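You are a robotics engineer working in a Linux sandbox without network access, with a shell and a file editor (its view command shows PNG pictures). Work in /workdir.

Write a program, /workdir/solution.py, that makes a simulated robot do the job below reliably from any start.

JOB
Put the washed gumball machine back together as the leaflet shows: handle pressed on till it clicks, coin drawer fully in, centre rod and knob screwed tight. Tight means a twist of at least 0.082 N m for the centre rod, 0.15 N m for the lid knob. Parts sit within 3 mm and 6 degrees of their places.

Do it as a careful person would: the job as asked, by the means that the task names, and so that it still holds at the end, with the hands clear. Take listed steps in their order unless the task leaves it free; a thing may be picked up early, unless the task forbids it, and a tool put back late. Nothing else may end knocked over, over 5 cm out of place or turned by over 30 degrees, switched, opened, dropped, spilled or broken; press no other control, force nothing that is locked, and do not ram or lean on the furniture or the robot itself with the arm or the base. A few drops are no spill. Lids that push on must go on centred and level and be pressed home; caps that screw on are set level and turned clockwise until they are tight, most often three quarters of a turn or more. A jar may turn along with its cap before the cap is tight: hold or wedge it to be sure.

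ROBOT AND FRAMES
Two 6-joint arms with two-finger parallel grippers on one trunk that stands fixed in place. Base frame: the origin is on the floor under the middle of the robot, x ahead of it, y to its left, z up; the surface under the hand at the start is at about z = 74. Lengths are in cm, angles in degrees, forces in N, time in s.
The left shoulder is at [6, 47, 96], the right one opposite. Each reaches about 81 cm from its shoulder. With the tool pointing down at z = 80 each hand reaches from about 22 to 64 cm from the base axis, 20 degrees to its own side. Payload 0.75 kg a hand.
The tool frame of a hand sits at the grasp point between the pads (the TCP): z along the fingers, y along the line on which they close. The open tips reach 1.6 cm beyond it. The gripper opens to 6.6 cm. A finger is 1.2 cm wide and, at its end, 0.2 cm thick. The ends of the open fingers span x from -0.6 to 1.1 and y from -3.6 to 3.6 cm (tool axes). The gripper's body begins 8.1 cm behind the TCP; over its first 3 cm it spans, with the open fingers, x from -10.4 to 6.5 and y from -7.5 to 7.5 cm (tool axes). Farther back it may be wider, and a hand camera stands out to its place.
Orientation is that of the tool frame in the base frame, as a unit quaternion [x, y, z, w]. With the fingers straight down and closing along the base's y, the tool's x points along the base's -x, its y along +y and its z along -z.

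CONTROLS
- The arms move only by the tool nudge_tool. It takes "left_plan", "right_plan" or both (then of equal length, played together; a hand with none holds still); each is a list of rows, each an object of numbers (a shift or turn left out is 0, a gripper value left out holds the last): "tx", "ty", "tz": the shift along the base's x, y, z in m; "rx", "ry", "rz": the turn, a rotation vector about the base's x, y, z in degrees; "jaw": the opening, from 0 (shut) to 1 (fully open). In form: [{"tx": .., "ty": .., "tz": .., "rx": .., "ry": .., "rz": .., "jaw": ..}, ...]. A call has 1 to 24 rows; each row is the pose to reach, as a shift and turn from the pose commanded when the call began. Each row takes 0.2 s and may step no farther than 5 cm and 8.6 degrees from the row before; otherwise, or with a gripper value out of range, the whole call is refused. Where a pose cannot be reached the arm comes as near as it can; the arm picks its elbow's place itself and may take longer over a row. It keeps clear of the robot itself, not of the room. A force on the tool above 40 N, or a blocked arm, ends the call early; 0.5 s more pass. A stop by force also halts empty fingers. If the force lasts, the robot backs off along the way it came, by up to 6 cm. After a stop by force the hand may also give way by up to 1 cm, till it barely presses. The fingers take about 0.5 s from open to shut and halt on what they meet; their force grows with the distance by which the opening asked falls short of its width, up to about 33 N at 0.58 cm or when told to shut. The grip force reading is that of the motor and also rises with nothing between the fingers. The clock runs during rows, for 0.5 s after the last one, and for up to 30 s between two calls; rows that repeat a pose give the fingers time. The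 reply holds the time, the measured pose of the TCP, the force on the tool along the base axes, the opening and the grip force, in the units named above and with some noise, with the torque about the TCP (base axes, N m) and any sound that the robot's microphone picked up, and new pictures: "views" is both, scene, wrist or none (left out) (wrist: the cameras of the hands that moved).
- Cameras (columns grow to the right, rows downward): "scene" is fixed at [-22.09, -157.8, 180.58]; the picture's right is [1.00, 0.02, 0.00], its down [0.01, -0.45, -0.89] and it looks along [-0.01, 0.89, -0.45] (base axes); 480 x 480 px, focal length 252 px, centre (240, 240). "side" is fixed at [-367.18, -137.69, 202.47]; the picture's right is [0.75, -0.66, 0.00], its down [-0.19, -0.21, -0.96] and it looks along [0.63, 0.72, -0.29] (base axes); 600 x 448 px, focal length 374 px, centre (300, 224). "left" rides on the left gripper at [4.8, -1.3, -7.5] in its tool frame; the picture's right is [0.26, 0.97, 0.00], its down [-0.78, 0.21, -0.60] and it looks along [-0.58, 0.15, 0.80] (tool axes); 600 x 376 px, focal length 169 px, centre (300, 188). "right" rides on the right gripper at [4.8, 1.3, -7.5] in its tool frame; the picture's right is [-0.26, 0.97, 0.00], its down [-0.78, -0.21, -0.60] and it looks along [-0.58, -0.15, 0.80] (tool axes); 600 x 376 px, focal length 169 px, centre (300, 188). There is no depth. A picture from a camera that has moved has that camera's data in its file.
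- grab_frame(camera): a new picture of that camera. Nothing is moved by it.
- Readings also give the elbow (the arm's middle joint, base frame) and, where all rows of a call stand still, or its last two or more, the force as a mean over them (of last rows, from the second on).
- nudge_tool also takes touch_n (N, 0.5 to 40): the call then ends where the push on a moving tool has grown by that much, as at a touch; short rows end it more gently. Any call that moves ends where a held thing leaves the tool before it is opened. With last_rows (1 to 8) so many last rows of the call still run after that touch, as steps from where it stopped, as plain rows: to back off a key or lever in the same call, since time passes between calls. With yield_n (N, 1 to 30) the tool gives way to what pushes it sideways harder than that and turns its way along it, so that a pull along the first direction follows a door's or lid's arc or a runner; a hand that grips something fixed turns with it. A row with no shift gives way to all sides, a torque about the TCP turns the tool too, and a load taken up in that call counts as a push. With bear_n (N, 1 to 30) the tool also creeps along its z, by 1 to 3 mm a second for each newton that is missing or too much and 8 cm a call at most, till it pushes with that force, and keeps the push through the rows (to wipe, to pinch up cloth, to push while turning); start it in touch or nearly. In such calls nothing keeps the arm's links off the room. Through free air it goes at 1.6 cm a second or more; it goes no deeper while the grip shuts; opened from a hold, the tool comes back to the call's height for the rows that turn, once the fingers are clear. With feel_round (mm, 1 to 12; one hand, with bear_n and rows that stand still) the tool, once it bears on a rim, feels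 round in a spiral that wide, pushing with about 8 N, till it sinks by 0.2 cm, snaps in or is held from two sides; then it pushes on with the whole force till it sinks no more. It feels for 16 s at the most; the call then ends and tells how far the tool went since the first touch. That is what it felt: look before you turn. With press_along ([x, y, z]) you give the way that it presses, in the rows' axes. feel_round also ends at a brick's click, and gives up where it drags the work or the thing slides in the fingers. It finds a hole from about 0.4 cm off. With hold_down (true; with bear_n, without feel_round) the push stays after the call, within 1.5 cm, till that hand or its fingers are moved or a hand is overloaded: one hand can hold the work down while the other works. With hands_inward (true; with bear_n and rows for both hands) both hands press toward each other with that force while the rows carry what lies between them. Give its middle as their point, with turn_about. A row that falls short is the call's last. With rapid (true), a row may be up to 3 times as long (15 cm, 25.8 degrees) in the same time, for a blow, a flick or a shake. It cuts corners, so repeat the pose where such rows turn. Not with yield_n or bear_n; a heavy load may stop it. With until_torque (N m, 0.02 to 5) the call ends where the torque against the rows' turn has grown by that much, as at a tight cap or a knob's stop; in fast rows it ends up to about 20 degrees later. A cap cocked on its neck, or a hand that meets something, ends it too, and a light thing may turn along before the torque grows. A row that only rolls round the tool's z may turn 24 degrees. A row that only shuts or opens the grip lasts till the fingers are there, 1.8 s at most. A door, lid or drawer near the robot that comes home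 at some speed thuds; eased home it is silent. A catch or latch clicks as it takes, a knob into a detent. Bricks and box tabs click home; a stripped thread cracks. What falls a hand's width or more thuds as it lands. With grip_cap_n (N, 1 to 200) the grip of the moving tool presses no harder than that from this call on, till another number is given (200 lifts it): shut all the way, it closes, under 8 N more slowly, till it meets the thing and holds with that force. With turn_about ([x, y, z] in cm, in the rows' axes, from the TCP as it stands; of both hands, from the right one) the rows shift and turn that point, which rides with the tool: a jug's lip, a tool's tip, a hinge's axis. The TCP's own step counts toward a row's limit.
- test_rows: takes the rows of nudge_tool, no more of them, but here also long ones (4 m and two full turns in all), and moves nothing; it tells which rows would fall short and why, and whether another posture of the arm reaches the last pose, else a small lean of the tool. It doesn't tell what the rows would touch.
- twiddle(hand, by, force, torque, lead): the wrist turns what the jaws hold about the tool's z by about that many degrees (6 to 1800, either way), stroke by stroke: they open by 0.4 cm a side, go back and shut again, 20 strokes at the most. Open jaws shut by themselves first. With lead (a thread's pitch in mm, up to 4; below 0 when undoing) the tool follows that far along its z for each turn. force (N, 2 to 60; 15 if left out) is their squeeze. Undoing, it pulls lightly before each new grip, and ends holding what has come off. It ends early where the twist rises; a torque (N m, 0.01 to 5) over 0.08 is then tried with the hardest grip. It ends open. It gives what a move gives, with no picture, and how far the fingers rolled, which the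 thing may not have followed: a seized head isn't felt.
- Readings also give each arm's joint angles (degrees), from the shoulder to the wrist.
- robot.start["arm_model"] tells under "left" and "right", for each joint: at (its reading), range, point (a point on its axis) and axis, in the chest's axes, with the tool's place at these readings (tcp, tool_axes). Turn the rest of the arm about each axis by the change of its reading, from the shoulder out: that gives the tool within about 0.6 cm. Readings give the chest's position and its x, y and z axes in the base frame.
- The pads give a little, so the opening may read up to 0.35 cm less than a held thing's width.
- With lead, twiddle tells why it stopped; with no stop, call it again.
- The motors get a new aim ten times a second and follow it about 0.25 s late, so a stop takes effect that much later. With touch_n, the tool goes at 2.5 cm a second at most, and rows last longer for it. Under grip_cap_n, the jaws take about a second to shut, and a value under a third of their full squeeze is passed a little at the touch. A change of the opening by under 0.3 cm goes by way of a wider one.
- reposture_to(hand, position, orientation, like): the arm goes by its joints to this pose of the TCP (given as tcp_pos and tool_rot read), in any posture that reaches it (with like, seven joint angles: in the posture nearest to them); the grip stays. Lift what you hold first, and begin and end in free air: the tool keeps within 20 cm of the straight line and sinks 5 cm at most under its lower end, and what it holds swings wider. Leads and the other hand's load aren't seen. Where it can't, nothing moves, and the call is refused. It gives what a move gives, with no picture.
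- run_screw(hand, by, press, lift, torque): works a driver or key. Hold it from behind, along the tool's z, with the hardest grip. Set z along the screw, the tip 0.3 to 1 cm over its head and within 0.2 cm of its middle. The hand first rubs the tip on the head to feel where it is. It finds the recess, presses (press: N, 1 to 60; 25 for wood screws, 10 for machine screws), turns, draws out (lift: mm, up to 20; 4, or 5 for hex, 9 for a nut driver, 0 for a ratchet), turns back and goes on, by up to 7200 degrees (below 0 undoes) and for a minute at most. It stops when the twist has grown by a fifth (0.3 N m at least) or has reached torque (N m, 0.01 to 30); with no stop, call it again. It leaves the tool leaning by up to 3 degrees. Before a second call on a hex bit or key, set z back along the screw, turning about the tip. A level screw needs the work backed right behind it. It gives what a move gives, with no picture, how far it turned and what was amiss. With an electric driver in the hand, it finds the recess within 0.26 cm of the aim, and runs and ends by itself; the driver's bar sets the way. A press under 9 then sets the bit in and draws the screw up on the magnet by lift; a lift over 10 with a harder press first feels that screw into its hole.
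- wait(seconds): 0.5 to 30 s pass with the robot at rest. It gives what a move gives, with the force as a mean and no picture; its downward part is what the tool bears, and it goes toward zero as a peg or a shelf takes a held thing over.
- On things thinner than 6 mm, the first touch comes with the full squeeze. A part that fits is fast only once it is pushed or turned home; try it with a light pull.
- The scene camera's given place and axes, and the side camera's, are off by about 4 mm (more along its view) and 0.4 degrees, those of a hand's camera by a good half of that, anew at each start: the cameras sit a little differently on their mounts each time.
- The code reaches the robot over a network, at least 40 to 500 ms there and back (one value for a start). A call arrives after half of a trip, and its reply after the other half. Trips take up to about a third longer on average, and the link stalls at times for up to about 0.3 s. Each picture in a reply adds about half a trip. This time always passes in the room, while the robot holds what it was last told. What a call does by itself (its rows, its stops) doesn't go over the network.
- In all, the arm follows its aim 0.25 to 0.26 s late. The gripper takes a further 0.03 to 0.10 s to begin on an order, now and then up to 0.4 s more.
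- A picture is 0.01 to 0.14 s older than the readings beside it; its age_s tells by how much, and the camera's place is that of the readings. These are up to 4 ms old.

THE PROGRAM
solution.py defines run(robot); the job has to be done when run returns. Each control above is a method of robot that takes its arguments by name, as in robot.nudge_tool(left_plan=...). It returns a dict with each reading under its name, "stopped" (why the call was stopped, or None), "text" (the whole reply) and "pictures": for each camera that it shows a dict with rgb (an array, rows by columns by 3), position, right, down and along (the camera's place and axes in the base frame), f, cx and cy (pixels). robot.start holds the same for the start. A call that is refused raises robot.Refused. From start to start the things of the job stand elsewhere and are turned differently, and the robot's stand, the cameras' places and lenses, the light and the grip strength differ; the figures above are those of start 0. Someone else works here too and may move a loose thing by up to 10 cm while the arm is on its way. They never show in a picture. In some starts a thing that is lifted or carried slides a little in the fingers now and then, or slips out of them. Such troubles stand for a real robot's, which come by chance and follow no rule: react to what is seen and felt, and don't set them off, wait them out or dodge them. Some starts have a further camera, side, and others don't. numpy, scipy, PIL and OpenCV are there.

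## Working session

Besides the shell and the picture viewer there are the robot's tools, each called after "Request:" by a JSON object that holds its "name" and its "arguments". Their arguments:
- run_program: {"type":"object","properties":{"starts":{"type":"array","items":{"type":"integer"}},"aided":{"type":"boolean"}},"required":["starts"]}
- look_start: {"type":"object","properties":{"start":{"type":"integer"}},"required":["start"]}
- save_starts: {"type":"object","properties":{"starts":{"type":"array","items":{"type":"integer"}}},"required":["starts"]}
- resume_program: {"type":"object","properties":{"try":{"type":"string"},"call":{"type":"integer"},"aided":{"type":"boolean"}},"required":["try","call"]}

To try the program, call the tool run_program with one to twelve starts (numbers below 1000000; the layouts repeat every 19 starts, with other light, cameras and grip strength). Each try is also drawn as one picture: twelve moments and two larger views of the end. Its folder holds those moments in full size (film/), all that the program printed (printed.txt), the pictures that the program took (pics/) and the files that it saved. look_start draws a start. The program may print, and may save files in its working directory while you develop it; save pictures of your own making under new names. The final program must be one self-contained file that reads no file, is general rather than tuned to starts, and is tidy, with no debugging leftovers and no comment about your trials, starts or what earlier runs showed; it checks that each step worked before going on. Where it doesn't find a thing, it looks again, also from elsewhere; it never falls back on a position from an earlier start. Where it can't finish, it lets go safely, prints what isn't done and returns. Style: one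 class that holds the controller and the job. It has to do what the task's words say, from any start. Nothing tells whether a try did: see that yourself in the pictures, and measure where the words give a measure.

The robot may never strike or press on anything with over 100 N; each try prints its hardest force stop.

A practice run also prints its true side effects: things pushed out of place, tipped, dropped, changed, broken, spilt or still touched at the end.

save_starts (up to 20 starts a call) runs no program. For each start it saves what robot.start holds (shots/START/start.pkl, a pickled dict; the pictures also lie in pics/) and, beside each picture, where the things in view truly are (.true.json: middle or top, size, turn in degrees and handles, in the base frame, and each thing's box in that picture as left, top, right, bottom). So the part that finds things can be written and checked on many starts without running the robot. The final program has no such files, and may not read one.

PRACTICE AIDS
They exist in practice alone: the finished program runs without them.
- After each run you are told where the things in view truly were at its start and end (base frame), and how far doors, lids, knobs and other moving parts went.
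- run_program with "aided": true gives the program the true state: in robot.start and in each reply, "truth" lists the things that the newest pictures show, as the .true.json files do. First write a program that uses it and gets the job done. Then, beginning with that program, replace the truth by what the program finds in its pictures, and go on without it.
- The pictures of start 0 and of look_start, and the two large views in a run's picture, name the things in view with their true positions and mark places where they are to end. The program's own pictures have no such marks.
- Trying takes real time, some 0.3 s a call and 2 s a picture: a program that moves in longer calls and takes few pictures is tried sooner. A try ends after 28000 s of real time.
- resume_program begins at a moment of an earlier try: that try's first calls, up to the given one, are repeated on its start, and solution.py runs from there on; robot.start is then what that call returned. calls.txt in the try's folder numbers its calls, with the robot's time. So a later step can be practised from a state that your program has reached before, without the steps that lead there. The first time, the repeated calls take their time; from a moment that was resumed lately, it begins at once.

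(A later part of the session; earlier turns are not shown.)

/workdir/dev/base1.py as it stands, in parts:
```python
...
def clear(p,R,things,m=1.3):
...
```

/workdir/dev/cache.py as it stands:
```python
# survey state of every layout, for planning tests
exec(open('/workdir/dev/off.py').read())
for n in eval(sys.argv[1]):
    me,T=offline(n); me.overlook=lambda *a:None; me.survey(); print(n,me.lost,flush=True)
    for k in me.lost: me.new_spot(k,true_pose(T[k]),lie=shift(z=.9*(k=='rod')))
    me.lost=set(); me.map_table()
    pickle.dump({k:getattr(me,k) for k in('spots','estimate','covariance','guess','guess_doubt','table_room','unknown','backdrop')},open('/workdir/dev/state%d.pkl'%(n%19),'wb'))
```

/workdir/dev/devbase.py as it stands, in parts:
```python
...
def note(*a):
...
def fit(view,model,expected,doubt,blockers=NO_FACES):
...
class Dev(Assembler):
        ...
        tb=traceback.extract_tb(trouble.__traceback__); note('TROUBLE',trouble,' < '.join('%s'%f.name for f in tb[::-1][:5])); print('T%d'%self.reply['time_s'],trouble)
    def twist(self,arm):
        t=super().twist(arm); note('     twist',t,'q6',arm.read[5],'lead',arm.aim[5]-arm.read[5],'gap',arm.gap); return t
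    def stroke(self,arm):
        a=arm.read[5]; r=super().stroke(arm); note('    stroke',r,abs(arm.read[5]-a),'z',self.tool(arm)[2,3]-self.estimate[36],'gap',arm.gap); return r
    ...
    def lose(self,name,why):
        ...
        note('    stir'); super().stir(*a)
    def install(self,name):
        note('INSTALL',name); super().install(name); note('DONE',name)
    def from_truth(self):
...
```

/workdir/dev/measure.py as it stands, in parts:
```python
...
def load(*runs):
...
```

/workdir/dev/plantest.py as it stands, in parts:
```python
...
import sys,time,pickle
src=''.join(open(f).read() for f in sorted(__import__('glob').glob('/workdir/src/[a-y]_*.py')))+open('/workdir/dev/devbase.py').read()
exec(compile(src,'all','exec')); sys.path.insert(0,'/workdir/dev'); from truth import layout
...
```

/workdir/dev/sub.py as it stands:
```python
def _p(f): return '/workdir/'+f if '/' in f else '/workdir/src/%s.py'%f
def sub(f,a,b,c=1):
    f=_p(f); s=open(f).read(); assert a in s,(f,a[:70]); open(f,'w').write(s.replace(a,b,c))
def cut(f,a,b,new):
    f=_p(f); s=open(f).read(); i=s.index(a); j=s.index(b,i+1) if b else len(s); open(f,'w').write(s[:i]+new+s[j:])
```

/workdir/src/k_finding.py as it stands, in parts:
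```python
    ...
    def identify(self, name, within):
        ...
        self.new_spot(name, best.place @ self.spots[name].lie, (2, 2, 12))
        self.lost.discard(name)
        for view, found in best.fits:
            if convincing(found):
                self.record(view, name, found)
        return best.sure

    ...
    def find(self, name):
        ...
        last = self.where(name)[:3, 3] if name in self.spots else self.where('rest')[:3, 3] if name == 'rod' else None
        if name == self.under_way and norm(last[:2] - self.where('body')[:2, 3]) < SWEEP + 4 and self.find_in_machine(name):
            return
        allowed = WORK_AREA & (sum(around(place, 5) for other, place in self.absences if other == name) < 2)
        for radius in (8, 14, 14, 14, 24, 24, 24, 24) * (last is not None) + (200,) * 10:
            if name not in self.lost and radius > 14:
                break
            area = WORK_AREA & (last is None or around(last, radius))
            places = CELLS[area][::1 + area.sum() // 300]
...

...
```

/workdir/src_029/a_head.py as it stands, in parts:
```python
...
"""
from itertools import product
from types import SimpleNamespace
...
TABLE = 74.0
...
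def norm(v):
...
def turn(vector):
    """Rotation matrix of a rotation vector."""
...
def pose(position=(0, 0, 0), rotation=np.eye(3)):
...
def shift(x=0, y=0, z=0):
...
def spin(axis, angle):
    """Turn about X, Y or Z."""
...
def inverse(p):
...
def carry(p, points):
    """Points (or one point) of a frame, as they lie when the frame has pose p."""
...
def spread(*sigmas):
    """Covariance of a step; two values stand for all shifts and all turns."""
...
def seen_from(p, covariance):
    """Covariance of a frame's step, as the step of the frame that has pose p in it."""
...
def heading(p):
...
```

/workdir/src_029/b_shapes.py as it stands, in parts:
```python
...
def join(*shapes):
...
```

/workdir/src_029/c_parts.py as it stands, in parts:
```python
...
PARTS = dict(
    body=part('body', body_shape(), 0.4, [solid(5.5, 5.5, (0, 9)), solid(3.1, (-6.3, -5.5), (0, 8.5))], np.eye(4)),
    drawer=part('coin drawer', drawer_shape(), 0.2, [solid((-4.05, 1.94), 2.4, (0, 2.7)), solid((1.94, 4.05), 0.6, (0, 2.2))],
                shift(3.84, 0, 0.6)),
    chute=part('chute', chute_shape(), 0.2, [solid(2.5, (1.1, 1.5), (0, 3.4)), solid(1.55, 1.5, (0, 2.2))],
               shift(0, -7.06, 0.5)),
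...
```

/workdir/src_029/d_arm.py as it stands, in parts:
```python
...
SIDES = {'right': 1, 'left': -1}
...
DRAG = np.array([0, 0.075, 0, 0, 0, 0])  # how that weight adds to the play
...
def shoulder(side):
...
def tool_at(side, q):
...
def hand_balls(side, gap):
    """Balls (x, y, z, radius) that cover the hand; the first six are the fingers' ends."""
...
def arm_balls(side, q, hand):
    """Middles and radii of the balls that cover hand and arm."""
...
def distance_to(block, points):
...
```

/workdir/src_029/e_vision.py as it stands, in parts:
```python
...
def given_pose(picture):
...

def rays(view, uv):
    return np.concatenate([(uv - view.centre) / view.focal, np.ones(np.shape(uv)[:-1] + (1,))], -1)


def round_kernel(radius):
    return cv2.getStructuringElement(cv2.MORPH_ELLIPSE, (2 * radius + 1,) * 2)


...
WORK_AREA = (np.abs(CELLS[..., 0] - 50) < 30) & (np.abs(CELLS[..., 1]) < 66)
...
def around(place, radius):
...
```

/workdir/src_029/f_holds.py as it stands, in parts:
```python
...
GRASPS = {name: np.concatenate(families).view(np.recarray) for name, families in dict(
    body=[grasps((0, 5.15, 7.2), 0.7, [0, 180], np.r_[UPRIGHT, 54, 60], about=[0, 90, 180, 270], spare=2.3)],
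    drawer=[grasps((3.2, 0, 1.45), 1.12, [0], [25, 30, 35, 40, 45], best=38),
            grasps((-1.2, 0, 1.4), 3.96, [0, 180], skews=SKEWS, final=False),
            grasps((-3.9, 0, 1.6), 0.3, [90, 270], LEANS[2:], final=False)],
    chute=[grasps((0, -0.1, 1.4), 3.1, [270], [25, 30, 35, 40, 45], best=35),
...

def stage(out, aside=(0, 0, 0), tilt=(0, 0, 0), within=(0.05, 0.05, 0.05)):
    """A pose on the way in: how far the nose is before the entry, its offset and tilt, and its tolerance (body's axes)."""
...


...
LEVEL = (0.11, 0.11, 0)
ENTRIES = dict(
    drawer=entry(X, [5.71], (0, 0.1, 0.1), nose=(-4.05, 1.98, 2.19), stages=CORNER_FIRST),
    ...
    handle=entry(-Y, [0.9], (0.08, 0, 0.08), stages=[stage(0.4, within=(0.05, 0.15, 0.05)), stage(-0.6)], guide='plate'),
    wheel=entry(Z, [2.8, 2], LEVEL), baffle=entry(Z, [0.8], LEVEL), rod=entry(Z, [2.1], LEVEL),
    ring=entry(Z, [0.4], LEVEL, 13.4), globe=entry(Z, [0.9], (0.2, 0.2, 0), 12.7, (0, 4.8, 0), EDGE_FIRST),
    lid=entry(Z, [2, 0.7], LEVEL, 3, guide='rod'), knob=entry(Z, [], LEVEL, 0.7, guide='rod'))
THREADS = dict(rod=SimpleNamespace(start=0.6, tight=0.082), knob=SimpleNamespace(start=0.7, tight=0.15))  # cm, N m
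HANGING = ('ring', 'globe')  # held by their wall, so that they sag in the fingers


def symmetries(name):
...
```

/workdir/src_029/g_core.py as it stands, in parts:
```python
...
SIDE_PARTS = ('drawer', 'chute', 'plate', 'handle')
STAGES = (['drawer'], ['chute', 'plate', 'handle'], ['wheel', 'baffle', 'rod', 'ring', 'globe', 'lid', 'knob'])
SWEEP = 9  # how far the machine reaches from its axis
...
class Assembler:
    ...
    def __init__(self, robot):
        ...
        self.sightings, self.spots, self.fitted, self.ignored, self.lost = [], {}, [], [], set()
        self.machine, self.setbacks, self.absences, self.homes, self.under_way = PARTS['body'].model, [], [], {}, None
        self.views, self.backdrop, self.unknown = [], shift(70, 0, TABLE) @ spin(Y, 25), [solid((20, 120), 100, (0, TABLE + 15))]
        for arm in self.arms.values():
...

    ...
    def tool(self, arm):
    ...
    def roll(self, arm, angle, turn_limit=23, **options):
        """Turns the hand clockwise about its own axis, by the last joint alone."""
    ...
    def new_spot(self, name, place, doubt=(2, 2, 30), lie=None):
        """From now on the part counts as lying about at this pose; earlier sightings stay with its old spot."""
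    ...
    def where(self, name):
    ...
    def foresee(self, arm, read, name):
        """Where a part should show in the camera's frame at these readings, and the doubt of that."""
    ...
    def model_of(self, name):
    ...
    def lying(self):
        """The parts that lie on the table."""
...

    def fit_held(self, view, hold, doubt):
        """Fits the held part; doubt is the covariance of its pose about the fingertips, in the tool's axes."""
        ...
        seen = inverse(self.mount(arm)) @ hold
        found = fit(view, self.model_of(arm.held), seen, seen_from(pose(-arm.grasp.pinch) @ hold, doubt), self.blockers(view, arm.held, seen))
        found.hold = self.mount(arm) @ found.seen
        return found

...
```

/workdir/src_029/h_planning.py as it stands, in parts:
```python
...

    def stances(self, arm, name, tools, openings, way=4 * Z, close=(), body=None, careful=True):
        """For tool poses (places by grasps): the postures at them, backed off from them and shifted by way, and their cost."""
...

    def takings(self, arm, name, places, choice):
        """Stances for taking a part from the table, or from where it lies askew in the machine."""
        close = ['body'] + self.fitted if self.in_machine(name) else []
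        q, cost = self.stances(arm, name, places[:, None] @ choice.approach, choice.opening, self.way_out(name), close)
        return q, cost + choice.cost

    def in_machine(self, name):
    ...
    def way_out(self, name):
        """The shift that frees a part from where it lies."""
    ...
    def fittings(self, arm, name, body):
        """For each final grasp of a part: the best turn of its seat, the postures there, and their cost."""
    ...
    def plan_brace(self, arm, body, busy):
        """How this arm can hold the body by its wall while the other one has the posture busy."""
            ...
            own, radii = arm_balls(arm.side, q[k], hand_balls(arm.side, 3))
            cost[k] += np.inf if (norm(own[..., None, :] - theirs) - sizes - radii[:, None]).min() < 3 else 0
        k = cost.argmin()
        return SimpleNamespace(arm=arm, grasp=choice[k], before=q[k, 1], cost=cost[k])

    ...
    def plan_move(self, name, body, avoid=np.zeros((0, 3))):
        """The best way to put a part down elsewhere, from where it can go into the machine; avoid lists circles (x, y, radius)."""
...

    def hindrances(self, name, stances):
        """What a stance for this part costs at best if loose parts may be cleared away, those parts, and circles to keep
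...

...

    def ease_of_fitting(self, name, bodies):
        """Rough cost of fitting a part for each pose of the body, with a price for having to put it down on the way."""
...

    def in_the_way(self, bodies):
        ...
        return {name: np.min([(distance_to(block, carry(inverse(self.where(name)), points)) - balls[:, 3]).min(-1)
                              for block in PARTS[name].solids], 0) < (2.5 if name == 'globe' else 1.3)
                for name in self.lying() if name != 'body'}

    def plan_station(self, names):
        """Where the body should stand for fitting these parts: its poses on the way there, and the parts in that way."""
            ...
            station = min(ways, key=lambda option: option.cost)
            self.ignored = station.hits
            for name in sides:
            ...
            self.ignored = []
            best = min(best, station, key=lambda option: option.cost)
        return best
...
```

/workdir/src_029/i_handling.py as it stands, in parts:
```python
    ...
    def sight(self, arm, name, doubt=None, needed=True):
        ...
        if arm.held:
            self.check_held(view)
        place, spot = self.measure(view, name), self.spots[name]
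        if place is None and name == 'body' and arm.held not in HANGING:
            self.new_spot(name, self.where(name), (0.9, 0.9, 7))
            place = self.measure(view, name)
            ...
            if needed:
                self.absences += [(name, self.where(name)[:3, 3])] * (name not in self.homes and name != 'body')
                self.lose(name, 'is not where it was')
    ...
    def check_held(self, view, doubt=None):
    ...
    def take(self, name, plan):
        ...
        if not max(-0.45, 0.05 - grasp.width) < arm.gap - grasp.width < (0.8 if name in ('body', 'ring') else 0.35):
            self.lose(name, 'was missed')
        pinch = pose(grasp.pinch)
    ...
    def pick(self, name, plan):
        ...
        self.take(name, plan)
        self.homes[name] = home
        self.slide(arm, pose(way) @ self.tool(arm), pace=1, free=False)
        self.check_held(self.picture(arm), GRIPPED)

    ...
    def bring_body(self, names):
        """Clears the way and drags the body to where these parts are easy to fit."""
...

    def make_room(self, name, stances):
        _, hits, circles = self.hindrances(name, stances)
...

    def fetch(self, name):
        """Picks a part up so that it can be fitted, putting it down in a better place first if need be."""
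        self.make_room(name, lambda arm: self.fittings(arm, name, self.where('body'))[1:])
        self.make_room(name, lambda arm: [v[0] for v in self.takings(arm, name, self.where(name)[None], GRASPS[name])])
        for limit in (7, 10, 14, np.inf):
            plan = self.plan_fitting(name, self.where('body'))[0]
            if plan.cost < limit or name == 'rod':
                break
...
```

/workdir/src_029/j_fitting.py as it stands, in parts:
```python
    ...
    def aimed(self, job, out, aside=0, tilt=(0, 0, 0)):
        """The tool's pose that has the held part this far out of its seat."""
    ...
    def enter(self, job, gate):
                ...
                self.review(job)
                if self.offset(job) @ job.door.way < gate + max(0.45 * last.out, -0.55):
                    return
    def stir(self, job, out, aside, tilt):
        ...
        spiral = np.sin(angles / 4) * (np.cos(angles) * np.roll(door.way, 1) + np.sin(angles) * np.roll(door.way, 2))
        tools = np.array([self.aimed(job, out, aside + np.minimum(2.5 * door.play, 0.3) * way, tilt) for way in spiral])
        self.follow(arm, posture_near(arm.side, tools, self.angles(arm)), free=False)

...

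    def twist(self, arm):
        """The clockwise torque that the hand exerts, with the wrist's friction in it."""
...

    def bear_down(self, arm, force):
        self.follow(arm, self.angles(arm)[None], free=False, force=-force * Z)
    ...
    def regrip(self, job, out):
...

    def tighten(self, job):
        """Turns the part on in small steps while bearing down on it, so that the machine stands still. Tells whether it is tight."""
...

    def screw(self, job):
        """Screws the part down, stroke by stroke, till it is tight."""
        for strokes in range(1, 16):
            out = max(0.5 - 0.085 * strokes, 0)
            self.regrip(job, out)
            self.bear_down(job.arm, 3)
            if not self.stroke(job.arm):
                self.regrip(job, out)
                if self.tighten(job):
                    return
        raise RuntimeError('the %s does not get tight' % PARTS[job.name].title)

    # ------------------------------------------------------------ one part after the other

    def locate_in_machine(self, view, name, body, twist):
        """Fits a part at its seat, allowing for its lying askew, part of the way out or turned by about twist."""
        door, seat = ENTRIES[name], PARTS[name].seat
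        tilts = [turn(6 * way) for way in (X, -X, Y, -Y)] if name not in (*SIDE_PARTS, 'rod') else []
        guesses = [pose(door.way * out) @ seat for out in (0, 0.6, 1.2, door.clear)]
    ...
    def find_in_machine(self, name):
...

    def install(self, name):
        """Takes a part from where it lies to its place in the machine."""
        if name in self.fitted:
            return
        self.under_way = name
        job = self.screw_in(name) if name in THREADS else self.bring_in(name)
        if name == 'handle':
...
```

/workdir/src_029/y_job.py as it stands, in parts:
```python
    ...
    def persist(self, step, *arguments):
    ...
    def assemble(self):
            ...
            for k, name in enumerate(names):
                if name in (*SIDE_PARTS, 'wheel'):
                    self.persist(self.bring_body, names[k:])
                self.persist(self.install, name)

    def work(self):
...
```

```bash
cd /workdir && export OMP_NUM_THREADS=1 && python - <<'E'
exec(open('/workdir/dev/sub.py').read())
# tightening
cut('j_fitting',"    def twist(self, arm):","    def bear_down","")
cut('j_fitting',"    def tighten(self, job):","    # ------------------------------------------------------------ one part",'''    def screw(self, job):
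        """Screws the part down stroke by stroke, till it stands a slow twist that is greater than the one asked for."""
        arm, thread, stops = job.arm, THREADS[job.name], 0
        for strokes in range(1, 25):
            self.regrip(job, max(0.5 - 0.085 * strokes, 0))
            self.bear_down(arm, 3)
            if stops == thread.stops:
                if not self.roll(arm, 25, 1, until_torque=thread.proof):
                    return
                stops -= 1
            elif self.stroke(arm):
                stops = 0
            else:
                self.roll(arm, min(thread.brisk_turn, 168 - SIDES[arm.side] * arm.read[5]))
                stops += 1
        raise RuntimeError('the %s does not get tight' % PARTS[job.name].title)

''')
cut('f_holds',"THREADS = ","HANGING =",'''# A thread starts this far above its seat. So many strokes must stop, each followed by a brisk turn in which the fingers
# may slip, before the part is tried with the proof torque (N m).
THREADS = dict(rod=SimpleNamespace(start=0.6, stops=1, brisk_turn=0, proof=0.14),
               knob=SimpleNamespace(start=0.7, stops=3, brisk_turn=45, proof=0.16))
''')
# entries
cut('f_holds',"def stage(","ENTRIES = ",'''def stage(out, aside=(0, 0, 0), tilt=(0, 0, 0), within=0.05):
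    """A pose on the way in: how far the nose is before the entry, its offset and tilt, and its tolerance (body's axes)."""
    return SimpleNamespace(out=out, aside=np.array(aside), tilt=np.array(tilt), within=np.array(within))


def entry(way, gates, play, clear=0, nose=(0, 0, 0), stages=None, guide='body', spare=1.2, wiggle=0):
    """From its seat a part comes out along way (body's frame); it passes narrow places at the gates and is free beyond
    them and clear. Its nose (own frame) goes in first, with about this play, by these stages. Guide is the part that
    it has to be lined up with, spare how far the fingers may open on it, and wiggle how far it is turned to find a notch."""
    stages = stages or [stage(0.17, within=0.05 + 0.07 * np.abs(way)), stage(-0.45, within=0.25)]
    return SimpleNamespace(way=way, gates=gates, play=np.array(play), clear=max([clear] + gates), nose=nose, stages=stages,
                           guide=guide, spare=spare, wiggle=wiggle)


DOWN_THE_FACE = [stage(0.75, (0, -0.25, 0), within=(0.2, 0.15, 0.3)),
                 stage(0.25, (0, -0.25, 0), within=(0.15, 0.15, 0.12)),
                 stage(0.2, (0, 0.1, 0), within=(0.04, 0.17, 0.12)),
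                 stage(-0.4, (0, 0.1, 0), within=0.22)]
CORNER_FIRST = [stage(0.2, (0, -0.25, -0.3), (0, -7, 4.5), (0.15, 0.12, 0.1)),
                stage(-0.17, (0, -0.25, -0.3), (0, -7, 4.5), (0.08, 0.2, 0.2)),
                stage(-0.17, (0, 0.3, 0.6), (0, -7, 4.5), (0.15, 0.25, 0.25)),
                stage(-0.8, (0, 0.25, 0.95), (0, -1, 2), 0.55)]
EDGE_FIRST = [stage(0.25, (0, -0.55, 0), (-5, 0, 0), (0.1, 0.15, 0.15)),
              stage(-0.3, (0, -0.55, 0), (-5, 0, 0), (0.15, 0.2, 0.15)),
              stage(-0.35, (0, 0.4, 0), (-5, 0, 0), (0.2, 0.35, 0.2)),
              stage(-0.9, (0, 0.3, 0), within=0.5)]
LEVEL = (0.11, 0.11, 0)
''')
sub('f_holds',"baffle=entry(Z, [0.8], LEVEL)","baffle=entry(Z, [0.8], LEVEL, wiggle=6)")
sub('f_holds',"HANGING = ('ring', 'globe')  # held by their wall, so that they sag in the fingers\n","HANGING = ('ring', 'globe')  # held by their wall, so that they sag in the fingers\nHUBBED = ('wheel', 'baffle')  # held by a round hub, so that they may twist in the fingers\n")
sub('j_fitting',"< gate + max(0.45 * last.out, -0.55):","< gate + last.out + last.within:")
sub('j_fitting',"""        tools = np.array([self.aimed(job, out, aside + np.minimum(2.5 * door.play, 0.3) * way, tilt) for way in spiral])
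""","""        tools = np.array([self.aimed(job, out, aside + np.minimum(2.5 * door.play, 0.3) * way, tilt + twist * door.way)
                          for way, twist in zip(spiral, door.wiggle * np.sin(angles / 2))])
""")
sub('g_core',"""        found = fit(view, self.model_of(arm.held), seen, seen_from(pose(-arm.grasp.pinch) @ hold, doubt), self.blockers(view, arm.held, seen))
""","""        doubt = seen_from(pose(-arm.grasp.pinch) @ hold, doubt) + spread(0, 0, 0, 0, 0, 4) * (arm.held in HUBBED and doubt.any())
        found = fit(view, self.model_of(arm.held), seen, doubt, self.blockers(view, arm.held, seen))
""")
# which way round
sub('g_core',"    def fit_held(self",'''    def check_turn(self, view, name):
        """A part may look much alike after a quarter or half turn. Adds up the evidence for each, till one clearly leads."""
        (seen,), (doubt,) = self.foresee(self.arms[view.side], view.read[None], name)
        turns, blockers = spin(Z, np.arange(0, 360, 90)), self.blockers(view, name, seen)
        fits = [fit(view, self.model_of(name), seen @ t, seen_from(t, 2 * doubt + spread(0.2, 0.5)), blockers) for t in turns]
        evidence = self.turn_evidence.pop(name) + np.array([found.evidence for found in fits]) * any(map(convincing, fits))
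        best = evidence.argmax()
        if evidence[best] < np.sort(evidence)[-2] + 60:
            self.turn_evidence[name] = np.roll(evidence, -best)
        if best:
            self.new_spot(name, self.where(name) @ turns[best], (0.7, 0.7, 6))
            raise RuntimeError('the %s lies another way round' % PARTS[name].title)

    def fit_held(self''')
sub('g_core',"self.homes, self.under_way = PARTS['body'].model, [], [], {}, None","self.homes, self.under_way = PARTS['body'].model, [], [], {}, None\n        self.turn_evidence = {}")
sub('i_handling',"""            self.check_held(view)
        place, spot""","""            self.check_held(view)
        if name in self.turn_evidence and not self.in_machine(name):
            self.check_turn(view, name)
        place, spot""")
sub('k_finding',"""        self.lost.discard(name)
        for view, found in best.fits:""","""        self.lost.discard(name)
        if PARTS[name].period == 360:
            self.turn_evidence[name] = np.array([12., 0, 0, 0])
        for view, found in best.fits:""")
sub('i_handling',"""        self.homes[name] = home
""","""        self.homes[name] = home
        self.turn_evidence.pop(name, None)
""")
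# in the machine only if it was carried
sub('k_finding',"""        if name == self.under_way and norm(last[:2] - self.where('body')[:2, 3]) < SWEEP + 4 and self.find_in_machine(name):
            return
        allowed = WORK_AREA & (sum(around(place, 5) for other, place in self.absences if other == name) < 2)
""","""        allowed = WORK_AREA & (sum(around(place, 5) for other, place in self.absences if other == name) < 2)
        if name == self.under_way and name in self.homes and norm(last[:2] - self.where('body')[:2, 3]) < SWEEP + 4:
            if allowed[around(last, 1)].any() and self.find_in_machine(name):
                return
""")
sub('i_handling',"(name not in self.homes and name != 'body')","(name != 'body' and (name not in self.homes or self.in_machine(name)))")
sub('i_handling',"""            self.lose(name, 'was missed')""","""            self.absences += [(name, self.where(name)[:3, 3])] * bool(self.in_machine(name))
            self.lose(name, 'was missed')""")
cut('e_vision',"def rays(","def round_kernel","")
cut('dev/devbase.py',"    def twist(self,arm):","    def stroke","""    def roll(self,arm,angle,*a,**k):
        b=arm.read[5]; r=super().roll(arm,angle,*a,**k)
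        if sys._getframe(1).f_code.co_name=='screw': note('    roll',angle,k,r,abs(arm.read[5]-b),'gap',arm.gap,'m',-np.array(self.reply[arm.side+'_moment'])@self.tool(arm)[:3,2])
        return r
""")
E
grep -n "rays(" src/*; cat /tmp/cache.txt
```

```text
src/a_head.py:57:    return pose(np.stack(np.broadcast_arrays(x, y, z), -1))
19 set()
```

```bash
cd /workdir && cat > dev/plantest.py <<'E'
# planning only, on the surveyed layouts
exec(open('/workdir/dev/off.py').read())
class P(Assembler):
    def find_mount(s,arm,p): arm.mount=inverse(tool_at(arm.side,arm.read))@given_pose(p)
    def move(s,name,plan):
        if not np.isfinite(plan.cost): raise RuntimeError('no move '+name)
        out.append('mv:%s(%s %.0f%s)'%(name,plan.arm.side[0],plan.cost,'k'*(not np.allclose(plan.grasp.tool,plan.grasp.approach)))); s.new_spot(name,jit(plan.target,.2,2))
    def drag(s,plan): e=jit(plan.way[-1],.5,3); out.append('DRAG(%s %.0f,%.0f,%.0f c%.0f)'%(plan.arm.side[0],e[0,3],e[1,3],heading(e),plan.cost)); s.new_spot('body',e)
    def pick(s,name,plan): plan.arm.hold=np.eye(4); out.append('%s:%s%.0f'%(name[:3],plan.arm.side[0],plan.cost))
RND=np.random.default_rng(0)
def jit(p,a,b): return shift(*RND.normal(0,a,2))@p@spin(Z,RND.normal(0,b))
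def make(n):
    me=P(SimpleNamespace(start=pickle.load(open(f'/workdir/shots/0/start.pkl','rb'))))
    me.__dict__.update(pickle.load(open('/workdir/dev/state%d.pkl'%n,'rb'))); return me
out=[]
if __name__=='__main__':
  for n in eval(sys.argv[1]):
    t=time.time(); out=[]; me=make(n); b=me.where('body'); out.append('(%.0f,%.0f,%.0f)'%(b[0,3],b[1,3],heading(b)))
    for names in STAGES:
        for i,k in enumerate(names):
            for attempt in range(2):
                try:
                    if k in (*SIDE_PARTS,'wheel'): me.bring_body(names[i:])
                    me.fetch(k); break
                except RuntimeError as e: out.append('!!'+str(e))
            me.fitted.append(k)
    print(n,' '.join(out),'%.0fs'%(time.time()-t),flush=True)
E
grep -h -E "INSTALL|MOVE|DRAG|  now|TROUBLE|  take|FIND|found" runs/029_start9/notes.txt | cut -c1-150 | head -60; cat /tmp/cache.txt
```

```text
[135 c46 p18] DRAG right [ 43.5 -10.5] -84.27 0.78
[135 c46 p18]   take body right lean -10.00 cost 0.78
[186 c67 p25]   now [ 44.09 -11.32] -85.04
[186 c67 p25] INSTALL drawer
[186 c67 p25] MOVE drawer 2.73 [ 39.29 -34.6 ]
[186 c67 p25]   take drawer right lean 0.00 cost 2.73
[233 c87 p30]   take drawer right lean 40.00 cost 1.43
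[283 c119 p41] INSTALL chute
[283 c119 p41]   take chute right lean 25.00 cost 3.39
[353 c157 p53] INSTALL plate
[353 c157 p53]   take plate right lean 40.00 cost 1.21
[419 c191 p63] INSTALL handle
[419 c191 p63] MOVE handle 14.91 [29.36 -0.2 ]
[419 c191 p63]   take handle right lean 0.00 cost 14.91
[452 c207 p68] MOVE handle 14.94 [26.77 -1.04]
[452 c207 p68]   take handle right lean 10.00 cost 14.94
[483 c228 p73] MOVE handle 15.00 [27.94  0.72]
[483 c228 p73]   take handle left lean 10.00 cost 15.00
[525 c250 p78] MOVE handle 14.86 [29.29  0.69]
[525 c250 p78]   take handle left lean 10.00 cost 14.86
[549 c266 p83] TROUBLE no grasp takes the handle into the machine fetch < fetch < bring_in < install < install
[554 c269 p83] INSTALL handle
[554 c269 p83] MOVE handle 14.70 [27.91  0.32]
[554 c269 p83]   take handle left lean 10.00 cost 14.70
[580 c286 p88] MOVE handle 14.88 [33.21  0.28]
[580 c286 p88]   take handle left lean 10.00 cost 14.88
[616 c304 p93] MOVE handle 14.99 [32.71  0.48]
[616 c304 p93]   take handle left lean 10.00 cost 14.99
[663 c325 p98] MOVE handle 14.97 [28.27 -0.74]
[663 c325 p98]   take handle left lean 10.00 cost 14.97
[699 c344 p103] TROUBLE no grasp takes the handle into the machine fetch < fetch < bring_in < install < install
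[705 c347 p103] FIND body
[715 c350 p104]   found [ 44.01 -11.2   73.86] -84.90
[715 c350 p104] FIND handle
[722 c352 p105]   found [28.14 -0.74 73.86] 131.50
[722 c352 p105] INSTALL handle
[722 c352 p105] MOVE handle 3.89 [ 41.26 -38.66]
[722 c352 p105]   take handle right lean 0.00 cost 3.89
[762 c373 p110]   take handle right lean 40.00 cost 2.48
[789 c386 p115]   take body left lean 54.00 cost 8.03
[846 c417 p119] DRAG right [33.5 -3.5] -86.86 0.23
[846 c417 p119]   take body right lean 10.00 cost 0.23
[878 c434 p124]   now [34.06 -3.95] -91.62
[878 c434 p124] INSTALL wheel
[878 c434 p124]   take wheel left lean 10.00 cost 1.11
[949 c478 p134] INSTALL baffle
[949 c478 p134]   take baffle right lean 10.00 cost 0.50
[1002 c506 p142] INSTALL rod
[1002 c506 p142]   take rod right lean 0.00 cost 0.43
[1259 c639 p156] INSTALL ring
[1259 c639 p156]   take ring left lean 30.00 cost 2.23
[1346 c676 p167] INSTALL globe
[1346 c676 p167]   take globe left lean 30.00 cost 3.23
[1415 c710 p176] INSTALL lid
[1415 c710 p176]   take lid left lean -25.00 cost 1.97
[1466 c739 p185] INSTALL knob
[1466 c739 p185]   take knob right lean 0.00 cost 0.73
19 set()
```

```bash
cd /workdir && export OMP_NUM_THREADS=1 && python - <<'E'
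exec(open('/workdir/dev/sub.py').read())
sub('a_head',"from itertools import product","from contextlib import contextmanager\nfrom itertools import product")
sub('h_planning',"    def stances(self",'''    @contextmanager
    def supposing(self, cleared=(), fitted=()):
        """Plans as if some loose parts were cleared away and others fitted."""
        before = self.ignored, self.fitted
        self.ignored, self.fitted = [*self.ignored, *cleared], [*self.fitted, *fitted]
        try:
            yield
        finally:
            self.ignored, self.fitted = before

    def stances(self''')
sub('h_planning',"def takings(self, arm, name, places, choice):","def takings(self, arm, name, places, choice, body=None):")
sub('h_planning',"choice.opening, self.way_out(name), close)","choice.opening, self.way_out(name), close, body)")
sub('h_planning',"""            cost[k] += np.inf if (norm(own[..., None, :] - theirs) - sizes - radii[:, None]).min() < 3 else 0
""","""            apart = (norm(own[..., None, :] - theirs) - sizes - radii[:, None]).min()
            cost[k] += 8 * np.exp(2 - apart) if apart > 2 else np.inf
""")
sub('h_planning',"grasp=choice[k], before=q[k, 1], cost=cost[k])","grasp=choice[k], postures=q[k], before=q[k, 1], cost=cost[k])")
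cut('h_planning',"    def hindrances(","    def ease_of_fitting",'''    def hindrances(self, name, body=None):
        """What it costs at best to take a part, or to fit it into the body at this pose, if loose parts may be cleared away.
        Also gives those parts, and circles to keep them out of."""
        def best():
            options = [(arm, *self.fittings(arm, name, body)[1:]) if body is not None else
                       (arm, *[v[0] for v in self.takings(arm, name, self.where(name)[None], GRASPS[name])]) for arm in self.arms.values()]
            return min(((cost.min(), arm, q[cost.argmin()]) for arm, q, cost in options), key=lambda option: option[0])

        cost = best()[0]
        loose = [other for other in self.lying() if other not in (name, 'body', 'rod', 'rest', *self.ignored)]
        with self.supposing(loose):
            cleared, arm, q = best() if cost > 5 else (cost, None, None)
            if cleared + 4 >= cost:
                return cost, [], np.zeros((0, 3))
            busy = [(arm, q)]
            if name == 'handle' and body is not None:
                busy.append((self.other(arm), self.plan_brace(self.other(arm), body, q[0]).postures))
        balls = np.concatenate([np.c_[middles, radii] for arm, postures in busy for q in postures
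                                for middles, radii in [arm_balls(arm.side, q, hand_balls(arm.side, 5))]])
        hits = [other for other in loose if min((distance_to(block, carry(inverse(self.where(other)), balls[:, :3]))
                                                 - balls[:, 3]).min() for block in PARTS[other].solids) < 1]
        return cleared + 2.5 * len(hits), hits, balls[balls[:, 2] - balls[:, 3] < TABLE + 10][:, [0, 1, 3]]

    def shut_in(self, name, body):
        """By how much a part is harder to take with the machine at this pose than without it."""
        if name in self.ignored or norm((self.where(name) - body)[:2, 3]) > 26:
            return 0
        beside, alone = (min(self.takings(arm, name, self.where(name)[None], GRASPS[name], there)[1].min(initial=25)
                             for arm in self.arms.values()) for there in (body, shift(z=-99) @ body))
        return max(beside - alone - 1, 0)

''')
cut('h_planning',"            self.ignored = station.hits","            best = min(best, station",'''            for n, name in enumerate(names):
                with self.supposing(station.hits, names[:n]):
                    if station.cost < best.cost:
                        station.cost += self.shut_in(name, bodies[k])
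                    if station.cost < best.cost and name in sides:
                        station.cost += np.clip(self.hindrances(name, bodies[k])[0] - 3, 0, 20)
''')
sub('h_planning',"(2.5 if name == 'globe' else 1.3)","(2.8 if name in ('globe', 'rest') else 1.8)")
cut('i_handling',"    def make_room(","        for limit in",'''    def fetch(self, name):
        """Picks a part up so that it can be fitted; first clears the way, and puts it down in a better place if need be."""
        for body in (self.where('body'), None):
            _, hits, circles = self.hindrances(name, body)
            for other in hits:
                self.move(other, self.plan_move(other, self.where('body'), circles))
''')
E
cat /tmp/cache.txt; uptime
```

```text
19 set()
20 set()
 01:23:23 up  8:10,  0 users,  load average: 1.06, 0.59, 0.67
```

```bash
cd /workdir && export OMP_NUM_THREADS=1 && pkill -f cache.py; (python dev/cache.py 'range(21,30)' > /tmp/cache.txt 2>&1 &) ; timeout 570 python dev/cache.py 'range(30,38)'; cat /tmp/cache.txt
```

```text
30 {'globe'}
31 set()
32 set()
33 set()
34 {'knob'}
35 set()
36 set()
37 {'globe'}
21 {'plate'}
22 set()
23 {'body', 'knob'}
24 set()
25 set()
26 set()
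27 set()
28 set()
```

```bash
cd /workdir && export OMP_NUM_THREADS=1; cat /tmp/cache.txt; ls dev/state*.pkl | wc -l; pgrep -fa "cache.py|plantest"; grep -n "supposing\|shut_in\|make_room" src/*.py
```

```text
21 {'plate'}
22 set()
23 {'body', 'knob'}
24 set()
25 set()
26 set()
27 set()
28 set()
29 {'globe'}
19
src/h_planning.py:5:    def supposing(self, cleared=(), fitted=()):
src/h_planning.py:134:        with self.supposing(loose):
src/h_planning.py:147:    def shut_in(self, name, body):
src/h_planning.py:200:                with self.supposing(station.hits, names[:n]):
src/h_planning.py:202:                        station.cost += self.shut_in(name, bodies[k])
```

```bash
cd /workdir && export OMP_NUM_THREADS=1 && python - <<'E'
exec(open('/workdir/dev/sub.py').read())
sub('y_job',"""                if name in (*SIDE_PARTS, 'wheel'):
                    self.persist(self.bring_body, names[k:])
                self.persist(self.install, name)
""","""                self.persist(self.install, name, names[k + 1:])
""")
sub('j_fitting',"""    def install(self, name):
        \"\"\"Takes a part from where it lies to its place in the machine.\"\"\"
        if name in self.fitted:
            return
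        self.under_way = name
""","""    def install(self, name, following):
        \"\"\"Takes a part from where it lies to its place in the machine, which is first placed to suit it and those following.\"\"\"
        if name in self.fitted:
            return
        if name in (*SIDE_PARTS, 'wheel') and not self.in_machine(name):
            self.bring_body([name, *following])
        self.under_way = name
""")
sub('dev/devbase.py',"""    def install(self,name):
        note('INSTALL',name); super().install(name)""","""    def install(self,name,*a):
        note('INSTALL',name); super().install(name,*a)""")
E
(timeout 560 python dev/plantest.py 'range(0,19,2)' > /tmp/p0.txt 2>&1 &) ; timeout 560 python dev/plantest.py 'range(1,19,2)' > /tmp/p1.txt 2>&1; sleep 5; cat /tmp/p0.txt /tmp/p1.txt
```

```text
0 (44,-4,-8) DRAG(r 34,-4,54 c0) mv:wheel(l 2) mv:globe(l 2) mv:drawer(r 7) dra:l3 mv:chute(l 25k) mv:chute(r 5) chu:r1 mv:plate(r 3) pla:r2 mv:handle(r 6) han:r2 whe:l1 baf:r1 rod:r0 rin:l2 glo:l2 lid:l2 mv:knob(r 3) kno:r1 44s
2 (52,-9,176) DRAG(r 48,-7,-108 c2) mv:drawer(r 3) dra:r2 mv:knob(r 2) DRAG(r 33,-7,164 c0) chu:l2 mv:plate(r 6) pla:l3 han:l4 whe:l1 baf:r1 rod:r0 rin:l3 glo:l2 lid:l2 kno:r1 32s
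4 (27,0,-161) DRAG(r 32,4,50 c1) mv:globe(l 1) dra:l1 mv:chute(l 8) chu:r4 mv:plate(r 3) pla:r2 mv:handle(l 7) han:r4 whe:l0 baf:r1 rod:r3 rin:l2 glo:l1 lid:l0 mv:knob(r 6) kno:l2 31s
6 (47,-11,-65) DRAG(r 43,-8,-75 c0) dra:r4 mv:chute(r 2) chu:r1 mv:plate(r 5) pla:r1 mv:handle(r 3) han:r2 DRAG(r 34,-7,-69 c0) whe:l2 baf:r0 rod:r0 rin:l2 glo:l3 lid:l2 kno:r1 44s
8 (53,-10,-97) mv:drawer(r 4) dra:r1 DRAG(r 49,-9,-111 c1) mv:plate(r 2) chu:r2 pla:r1 mv:handle(r 4) han:l2 DRAG(r 39,-7,-106 c0) whe:l3 baf:r0 rod:r8 rin:l2 glo:l6 lid:l4 kno:r1 35s
10 (40,-12,-1) DRAG(r 31,-6,58 c0) mv:globe(l 2) mv:drawer(r 10) dra:l1 mv:chute(l 6) chu:r4 pla:r2 mv:handle(r 4) han:r3 whe:l1 baf:r0 rod:r0 rin:l2 glo:l2 lid:l2 mv:knob(r 3) kno:r1 33s
12 (64,-19,72) DRAG(r 50,-13,-37 c15) DRAG(r 44,-14,-82 c0) dra:r2 DRAG(r 39,-14,28 c0) chu:r1 pla:r4 han:r2 mv:wheel(r 2) DRAG(r 34,-7,28 c0) whe:r0 baf:r1 rod:r1 rin:l2 glo:l3 lid:l2 kno:r1 54s
14 (42,-11,105) DRAG(r 33,-4,57 c0) mv:drawer(r 5) dra:l2 mv:chute(l 5) chu:r5 pla:r2 han:r3 whe:l1 baf:r0 rod:r5 rin:l2 glo:l3 lid:l2 mv:knob(r 3) kno:r1 33s
16 (33,9,-85) mv:wheel(l 2) DRAG(l 42,8,-99 c0) mv:drawer(r 15) mv:drawer(l 15) mv:drawer(l 15) mv:drawer(l 15) !!no grasp takes the coin drawer into the machine mv:drawer(l 15) mv:drawer(l 15) mv:drawer(l 15) mv:drawer(l 15) !!no grasp takes the coin drawer into the machine DRAG(l 31,11,137 c0) mv:chute(l 4) chu:l1 mv:plate(r 4) pla:l2 han:l2 whe:l0 baf:r2 rod:r4 rin:l2 glo:l3 lid:l0 mv:knob(r 3) kno:l2 74s
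18 (62,-10,97) mv:drawer(r 18) DRAG(r 33,-8,69 c3) mv:drawer(r 5) dra:l3 DRAG(r 33,-6,40 c0) mv:chute(l 18) mv:chute(r 3) chu:r1 pla:r4 han:r2 whe:l2 baf:r1 rod:r0 rin:l2 glo:l2 lid:l2 mv:knob(r 6) kno:r0 35s
1 (41,6,-138) DRAG(l 44,7,-91 c0) dra:r2 DRAG(l 31,-4,30 c1) mv:chute(l 8) chu:r3 pla:r2 han:r2 whe:l1 baf:r0 rod:r6 rin:l2 glo:l2 lid:l1 kno:r1 32s
3 (57,-3,112) mv:drawer(l 6) mv:handle(r 17) DRAG(r 31,-7,51 c4) dra:l3 DRAG(r 31,-6,156 c0) mv:chute(l 2) chu:l1 mv:plate(l 3) pla:l1 mv:handle(r 5) han:l2 whe:l1 baf:r0 rod:r0 rin:l2 glo:l2 lid:l2 kno:r1 32s
5 (46,-15,-55) DRAG(r 43,-11,-85 c0) dra:r1 DRAG(r 36,-7,21 c0) mv:chute(l 8) chu:r5 mv:plate(r 2) pla:r1 han:r1 whe:l2 baf:r2 rod:r4 rin:l2 glo:l3 lid:l3 kno:r1 41s
7 (65,-10,75) mv:plate(r 4) mv:chute(r 4) DRAG(r 51,-5,40 c13) DRAG(r 43,-7,-93 c5) dra:r1 chu:r2 pla:r1 han:r4 DRAG(r 33,-3,-91 c0) whe:l1 baf:r2 rod:r3 rin:l2 glo:l2 lid:l2 kno:r2 54s
9 (52,-14,21) DRAG(r 44,-8,-71 c1) mv:drawer(r 2) dra:r1 DRAG(r 43,-7,-117 c1) chu:l2 pla:r1 mv:handle(l 3) han:l2 DRAG(r 32,-3,-115 c0) whe:l1 baf:r1 rod:r0 rin:l2 glo:l3 lid:l2 kno:r1 42s
11 (44,-11,-147) DRAG(r 44,-7,-81 c0) !!no move drawer !!no move drawer DRAG(r 35,-7,177 c0) chu:l3 mv:plate(r 6) pla:l2 mv:handle(l 2) han:l1 whe:l2 baf:r0 rod:r3 rin:l2 glo:l3 lid:l3 mv:knob(r 5) kno:r1 51s
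13 (46,-10,-42) DRAG(r 44,-7,-82 c0) mv:drawer(r 3) dra:r1 mv:chute(r 10) chu:r1 mv:plate(r 2) pla:r1 han:r1 DRAG(r 38,-7,-79 c0) whe:l2 baf:r3 rod:r0 rin:l2 glo:l4 lid:l3 kno:r4 44s
15 (53,-19,-155) DRAG(r 46,-18,-93 c0) mv:drawer(r 2) dra:r1 DRAG(r 40,-14,26 c0) mv:chute(r 2) chu:r1 pla:r5 mv:handle(r 2) han:r1 DRAG(r 31,-7,29 c0) whe:l1 baf:r0 rod:r0 rin:l2 glo:r2 lid:l2 kno:r1 45s
17 (66,-11,48) DRAG(r 66,-11,38 c25) DRAG(r 64,-11,28 c25) DRAG(r 50,-8,-61 c17) DRAG(r 43,-8,-90 c1) mv:handle(r 4) mv:drawer(r 2) dra:r1 mv:chute(r 3) chu:r1 pla:r1 han:r2 whe:l4 baf:r0 rod:r1 rin:l3 glo:l4 lid:l4 kno:r5 70s
```

```bash
cd /workdir && export OMP_NUM_THREADS=1 && cat > /tmp/t.py <<'E'
__name__='x'; exec(open('/workdir/dev/plantest.py').read())
for n in (11,16):
    me=make(n); print(n,{k:(me.where(k)[:2,3].round(),int(heading(me.where(k)))) for k in me.spots})
    print('backdrop',me.backdrop[:3,3],'unknown',[(b.middle.round(),b.half.round()) for b in me.unknown])
    for arm in me.arms.values():
        c=me.takings(arm,'drawer',me.where('drawer')[None],GRASPS['drawer'])[1][0]
        with me.supposing([k for k in me.spots if k!='drawer']):
            c2=me.takings(arm,'drawer',me.where('drawer')[None],GRASPS['drawer'])[1][0]
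        print(arm.side,np.sort(c)[:4],np.sort(c2)[:4])
    print(me.hindrances('drawer')[:2], me.shut_in('drawer',me.where('body')))
    st=me.plan_station(['drawer']); print(st.cost,st.hits,st.way[-1][:2,3],heading(st.way[-1]), me.shut_in('drawer',st.way[-1]), me.hindrances('drawer',st.way[-1])[:2])
    me.bring_body(['drawer']); print(out); b=me.where('body')
    print(me.hindrances('drawer')[:2], me.hindrances('drawer',b)[:2])
    for arm in me.arms.values(): print(arm.side,me.fittings(arm,'drawer',b)[2], np.sort(me.takings(arm,'drawer',me.where('drawer')[None],GRASPS['drawer'])[1][0])[:4])
E
python /tmp/t.py
```

```text
11 {'body': (array([ 44., -11.]), -146), 'lid': (array([38., 39.]), 1), 'baffle': (array([ 52., -32.]), 29), 'ring': (array([69., 44.]), -1), 'wheel': (array([49., 22.]), 91), 'rest': (array([ 59., -20.]), 5), 'drawer': (array([65., -6.]), 157), 'globe': (array([64., 10.]), 24), 'plate': (array([ 37., -31.]), -10), 'knob': (array([ 71., -24.]), 0), 'handle': (array([38.,  4.]), 80), 'chute': (array([32.,  9.]), 71), 'rod': (array([ 59., -20.]), 34)}
backdrop [79.64  0.   74.  ] unknown [(array([32., 58., 76.]), array([2., 2., 2.])), (array([40., 55., 76.]), array([6., 0., 2.])), (array([40., 58., 76.]), array([6., 2., 2.])), (array([49., 55., 76.]), array([3., 0., 2.])), (array([49., 58., 76.]), array([3., 2., 2.])), (array([64., 54., 76.]), array([2., 1., 2.])), (array([64., 60., 76.]), array([5., 4., 2.])), (array([71., 60., 76.]), array([1., 2., 2.]))]
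right [inf inf inf inf] [inf inf inf inf]
left [inf inf inf inf] [inf inf inf inf]
(np.float64(inf), []) 0
12.011775259106614 [] [43.5 -7. ] -86.65784018666398 0 (np.float64(0.46794000780145756), [])
['DRAG(r 44,-7,-85 c0)']
(np.float64(inf), []) (np.float64(0.4433360500120025), [])
right [0.46 0.44 0.5  0.59 0.78] [inf inf inf inf]
left [inf inf inf inf inf] [inf inf inf inf]
16 {'body': (array([33.,  9.]), -85), 'lid': (array([50., 26.]), 2), 'baffle': (array([ 49., -39.]), 91), 'ring': (array([51., 40.]), 0), 'wheel': (array([50., 10.]), 62), 'rest': (array([ 43., -26.]), -5), 'drawer': (array([ 30., -12.]), 13), 'globe': (array([64.,  9.]), -2), 'plate': (array([ 44., -18.]), 163), 'knob': (array([ 36., -34.]), 0), 'handle': (array([ 39., -11.]), 52), 'chute': (array([40., -4.]), -123), 'rod': (array([ 43., -26.]), 26)}
backdrop [73.38  0.   74.  ] unknown [(array([31., 55., 76.]), array([2., 0., 2.])), (array([29., 62., 76.]), array([4., 6., 2.])), (array([28., 70., 76.]), array([2., 2., 2.])), (array([40., 55., 76.]), array([6., 1., 2.])), (array([40., 62., 76.]), array([6., 6., 2.])), (array([52., 54., 76.]), array([6., 1., 2.])), (array([52., 59., 76.]), array([6., 3., 2.])), (array([61., 54., 76.]), array([3., 1., 2.])), (array([62., 58., 76.]), array([4., 2., 2.])), (array([ 80., -19.,  76.]), array([1., 2., 2.])), (array([ 84., -18.,  76.]), array([2., 2., 2.])), (array([ 84., -16.,  76.]), array([2., 0., 2.]))]
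right [0.15 0.16 0.48 0.53] [0.15 0.16 0.48 0.53]
left [inf inf inf inf] [inf inf inf inf]
(np.float64(0.15292913626683385), []) 0
11.215581883176098 ['wheel'] [43.5  7. ] -100.01407126159657 0 (np.float64(3.2955189312476842), ['chute'])
['DRAG(r 44,-7,-85 c0)', 'mv:wheel(l 2)', 'DRAG(l 44,7,-102 c0)']
(np.float64(0.15292913626683385), []) (np.float64(3.3456707438930104), ['chute'])
right [inf inf inf inf inf] [0.15 0.16 0.48 0.53]
left [inf inf inf inf inf] [inf inf inf inf]
```

```bash
cd /workdir && export OMP_NUM_THREADS=1 && cat > dev/t_reach.py <<'E'
__name__='x'; exec(open('/workdir/dev/plantest.py').read())
me=make(11); me.backdrop=shift(200); me.unknown=[]; arm=me.arms['right']
S=[make(n) for n in range(19)]
for name in (sys.argv[1:] or GRASPS):
    far=sorted(min(norm((m.where(name)[:3,3]-shoulder(s))[:2]) for s in SIDES) for m in S)
    line=[]
    with me.supposing([k for k in me.spots]):
        for d in (60,63,66,68,70,72,74,76):
            a=np.arange(0,360,10); places=shift(6+d*np.cos(.6),-47+d*np.sin(.6),74+.9*(name=='rod'))@spin(Z,a)
            c=(me.stances(arm,name,places[:,None]@GRASPS[name].approach,GRASPS[name].opening,3*Z)[1]+GRASPS[name].cost).min(1)
            line.append('%d:%3.0f%%'%(d,100*np.isfinite(c).mean()))
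    print('%-7s'%name,' '.join(line),'farthest',np.round(far[-5:]))
E
python dev/t_reach.py; grep -h -E "INSTALL|MOVE|DRAG|  now|TROUBLE|  take|FIND|found" runs/029_start11/notes.txt | cut -c1-150 | head -20
```

```text
body    60:100% 63:100% 66:100% 68:100% 70:100% 72:100% 74:100% 76: 56% farthest [64. 67. 68. 69. 70.]
drawer  60:100% 63:100% 66:100% 68:100% 70: 89% 72: 75% 74: 33% 76:  3% farthest [61. 65. 66. 69. 72.]
chute   60:100% 63:100% 66:100% 68:100% 70:100% 72:100% 74: 33% 76:  0% farthest [61. 62. 63. 71. 73.]
plate   60:100% 63:100% 66:100% 68:100% 70: 94% 72: 56% 74: 22% 76:  0% farthest [48. 50. 52. 57. 61.]
handle  60:100% 63:100% 66:100% 68:100% 70:100% 72:100% 74:  0% 76:  0% farthest [54. 54. 56. 58. 64.]
wheel   60:100% 63:100% 66:100% 68:100% 70:100% 72:100% 74:  0% 76:  0% farthest [54. 55. 57. 57. 58.]
baffle  60:100% 63:100% 66:100% 68:100% 70:100% 72:100% 74:  0% 76:  0% farthest [59. 60. 63. 64. 68.]
lid     60:100% 63:100% 66:100% 68:100% 70:100% 72:100% 74:  0% 76:  0% farthest [42. 43. 45. 47. 49.]
rod     60:100% 63:100% 66:100% 68:100% 70:100% 72:100% 74:100% 76:100% farthest [61. 64. 65. 69. 74.]
ring    60:100% 63:100% 66:100% 68:100% 70:100% 72:100% 74:100% 76:  0% farthest [61. 63. 63. 63. 65.]
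globe   60:100% 63:100% 66:100% 68:100% 70:100% 72:100% 74:100% 76:100% farthest [69. 70. 70. 71. 76.]
knob    60:100% 63:100% 66:100% 68:100% 70:100% 72:100% 74:  0% 76:  0% farthest [59. 62. 62. 62. 68.]
[114 c34 p13] TROUBLE the body is not where it was lose < lose < sight < calibrate < persist
[121 c37 p13] FIND body
[140 c43 p15]   found [ 36.3  -12.46  73.52] -139.69
[193 c60 p21] DRAG right [43.5 -7. ] -94.76 0.22
[193 c60 p21]   take body right lean 10.00 cost 0.22
[228 c77 p27]   now [43.38 -7.56] -94.13
[228 c77 p27] INSTALL drawer
[228 c77 p27] MOVE drawer inf [0. 0.]
[228 c77 p27] TROUBLE the coin drawer is out of reach move < move < fetch < fetch < bring_in
[234 c80 p27] INSTALL drawer
[234 c80 p27] MOVE drawer inf [0. 0.]
[234 c80 p27] TROUBLE the coin drawer is out of reach move < move < fetch < fetch < bring_in
[240 c83 p27] FIND body
[243 c85 p28]   found [43.37 -7.55 73.73] -94.23
[243 c85 p28] FIND drawer
[251 c87 p29]   found [64.83 -5.68 73.73] 158.38
[251 c87 p29] INSTALL drawer
[251 c87 p29] MOVE drawer inf [0. 0.]
[251 c87 p29] TROUBLE the coin drawer is out of reach move < move < fetch < fetch < bring_in
[259 c90 p29] INSTALL drawer
```

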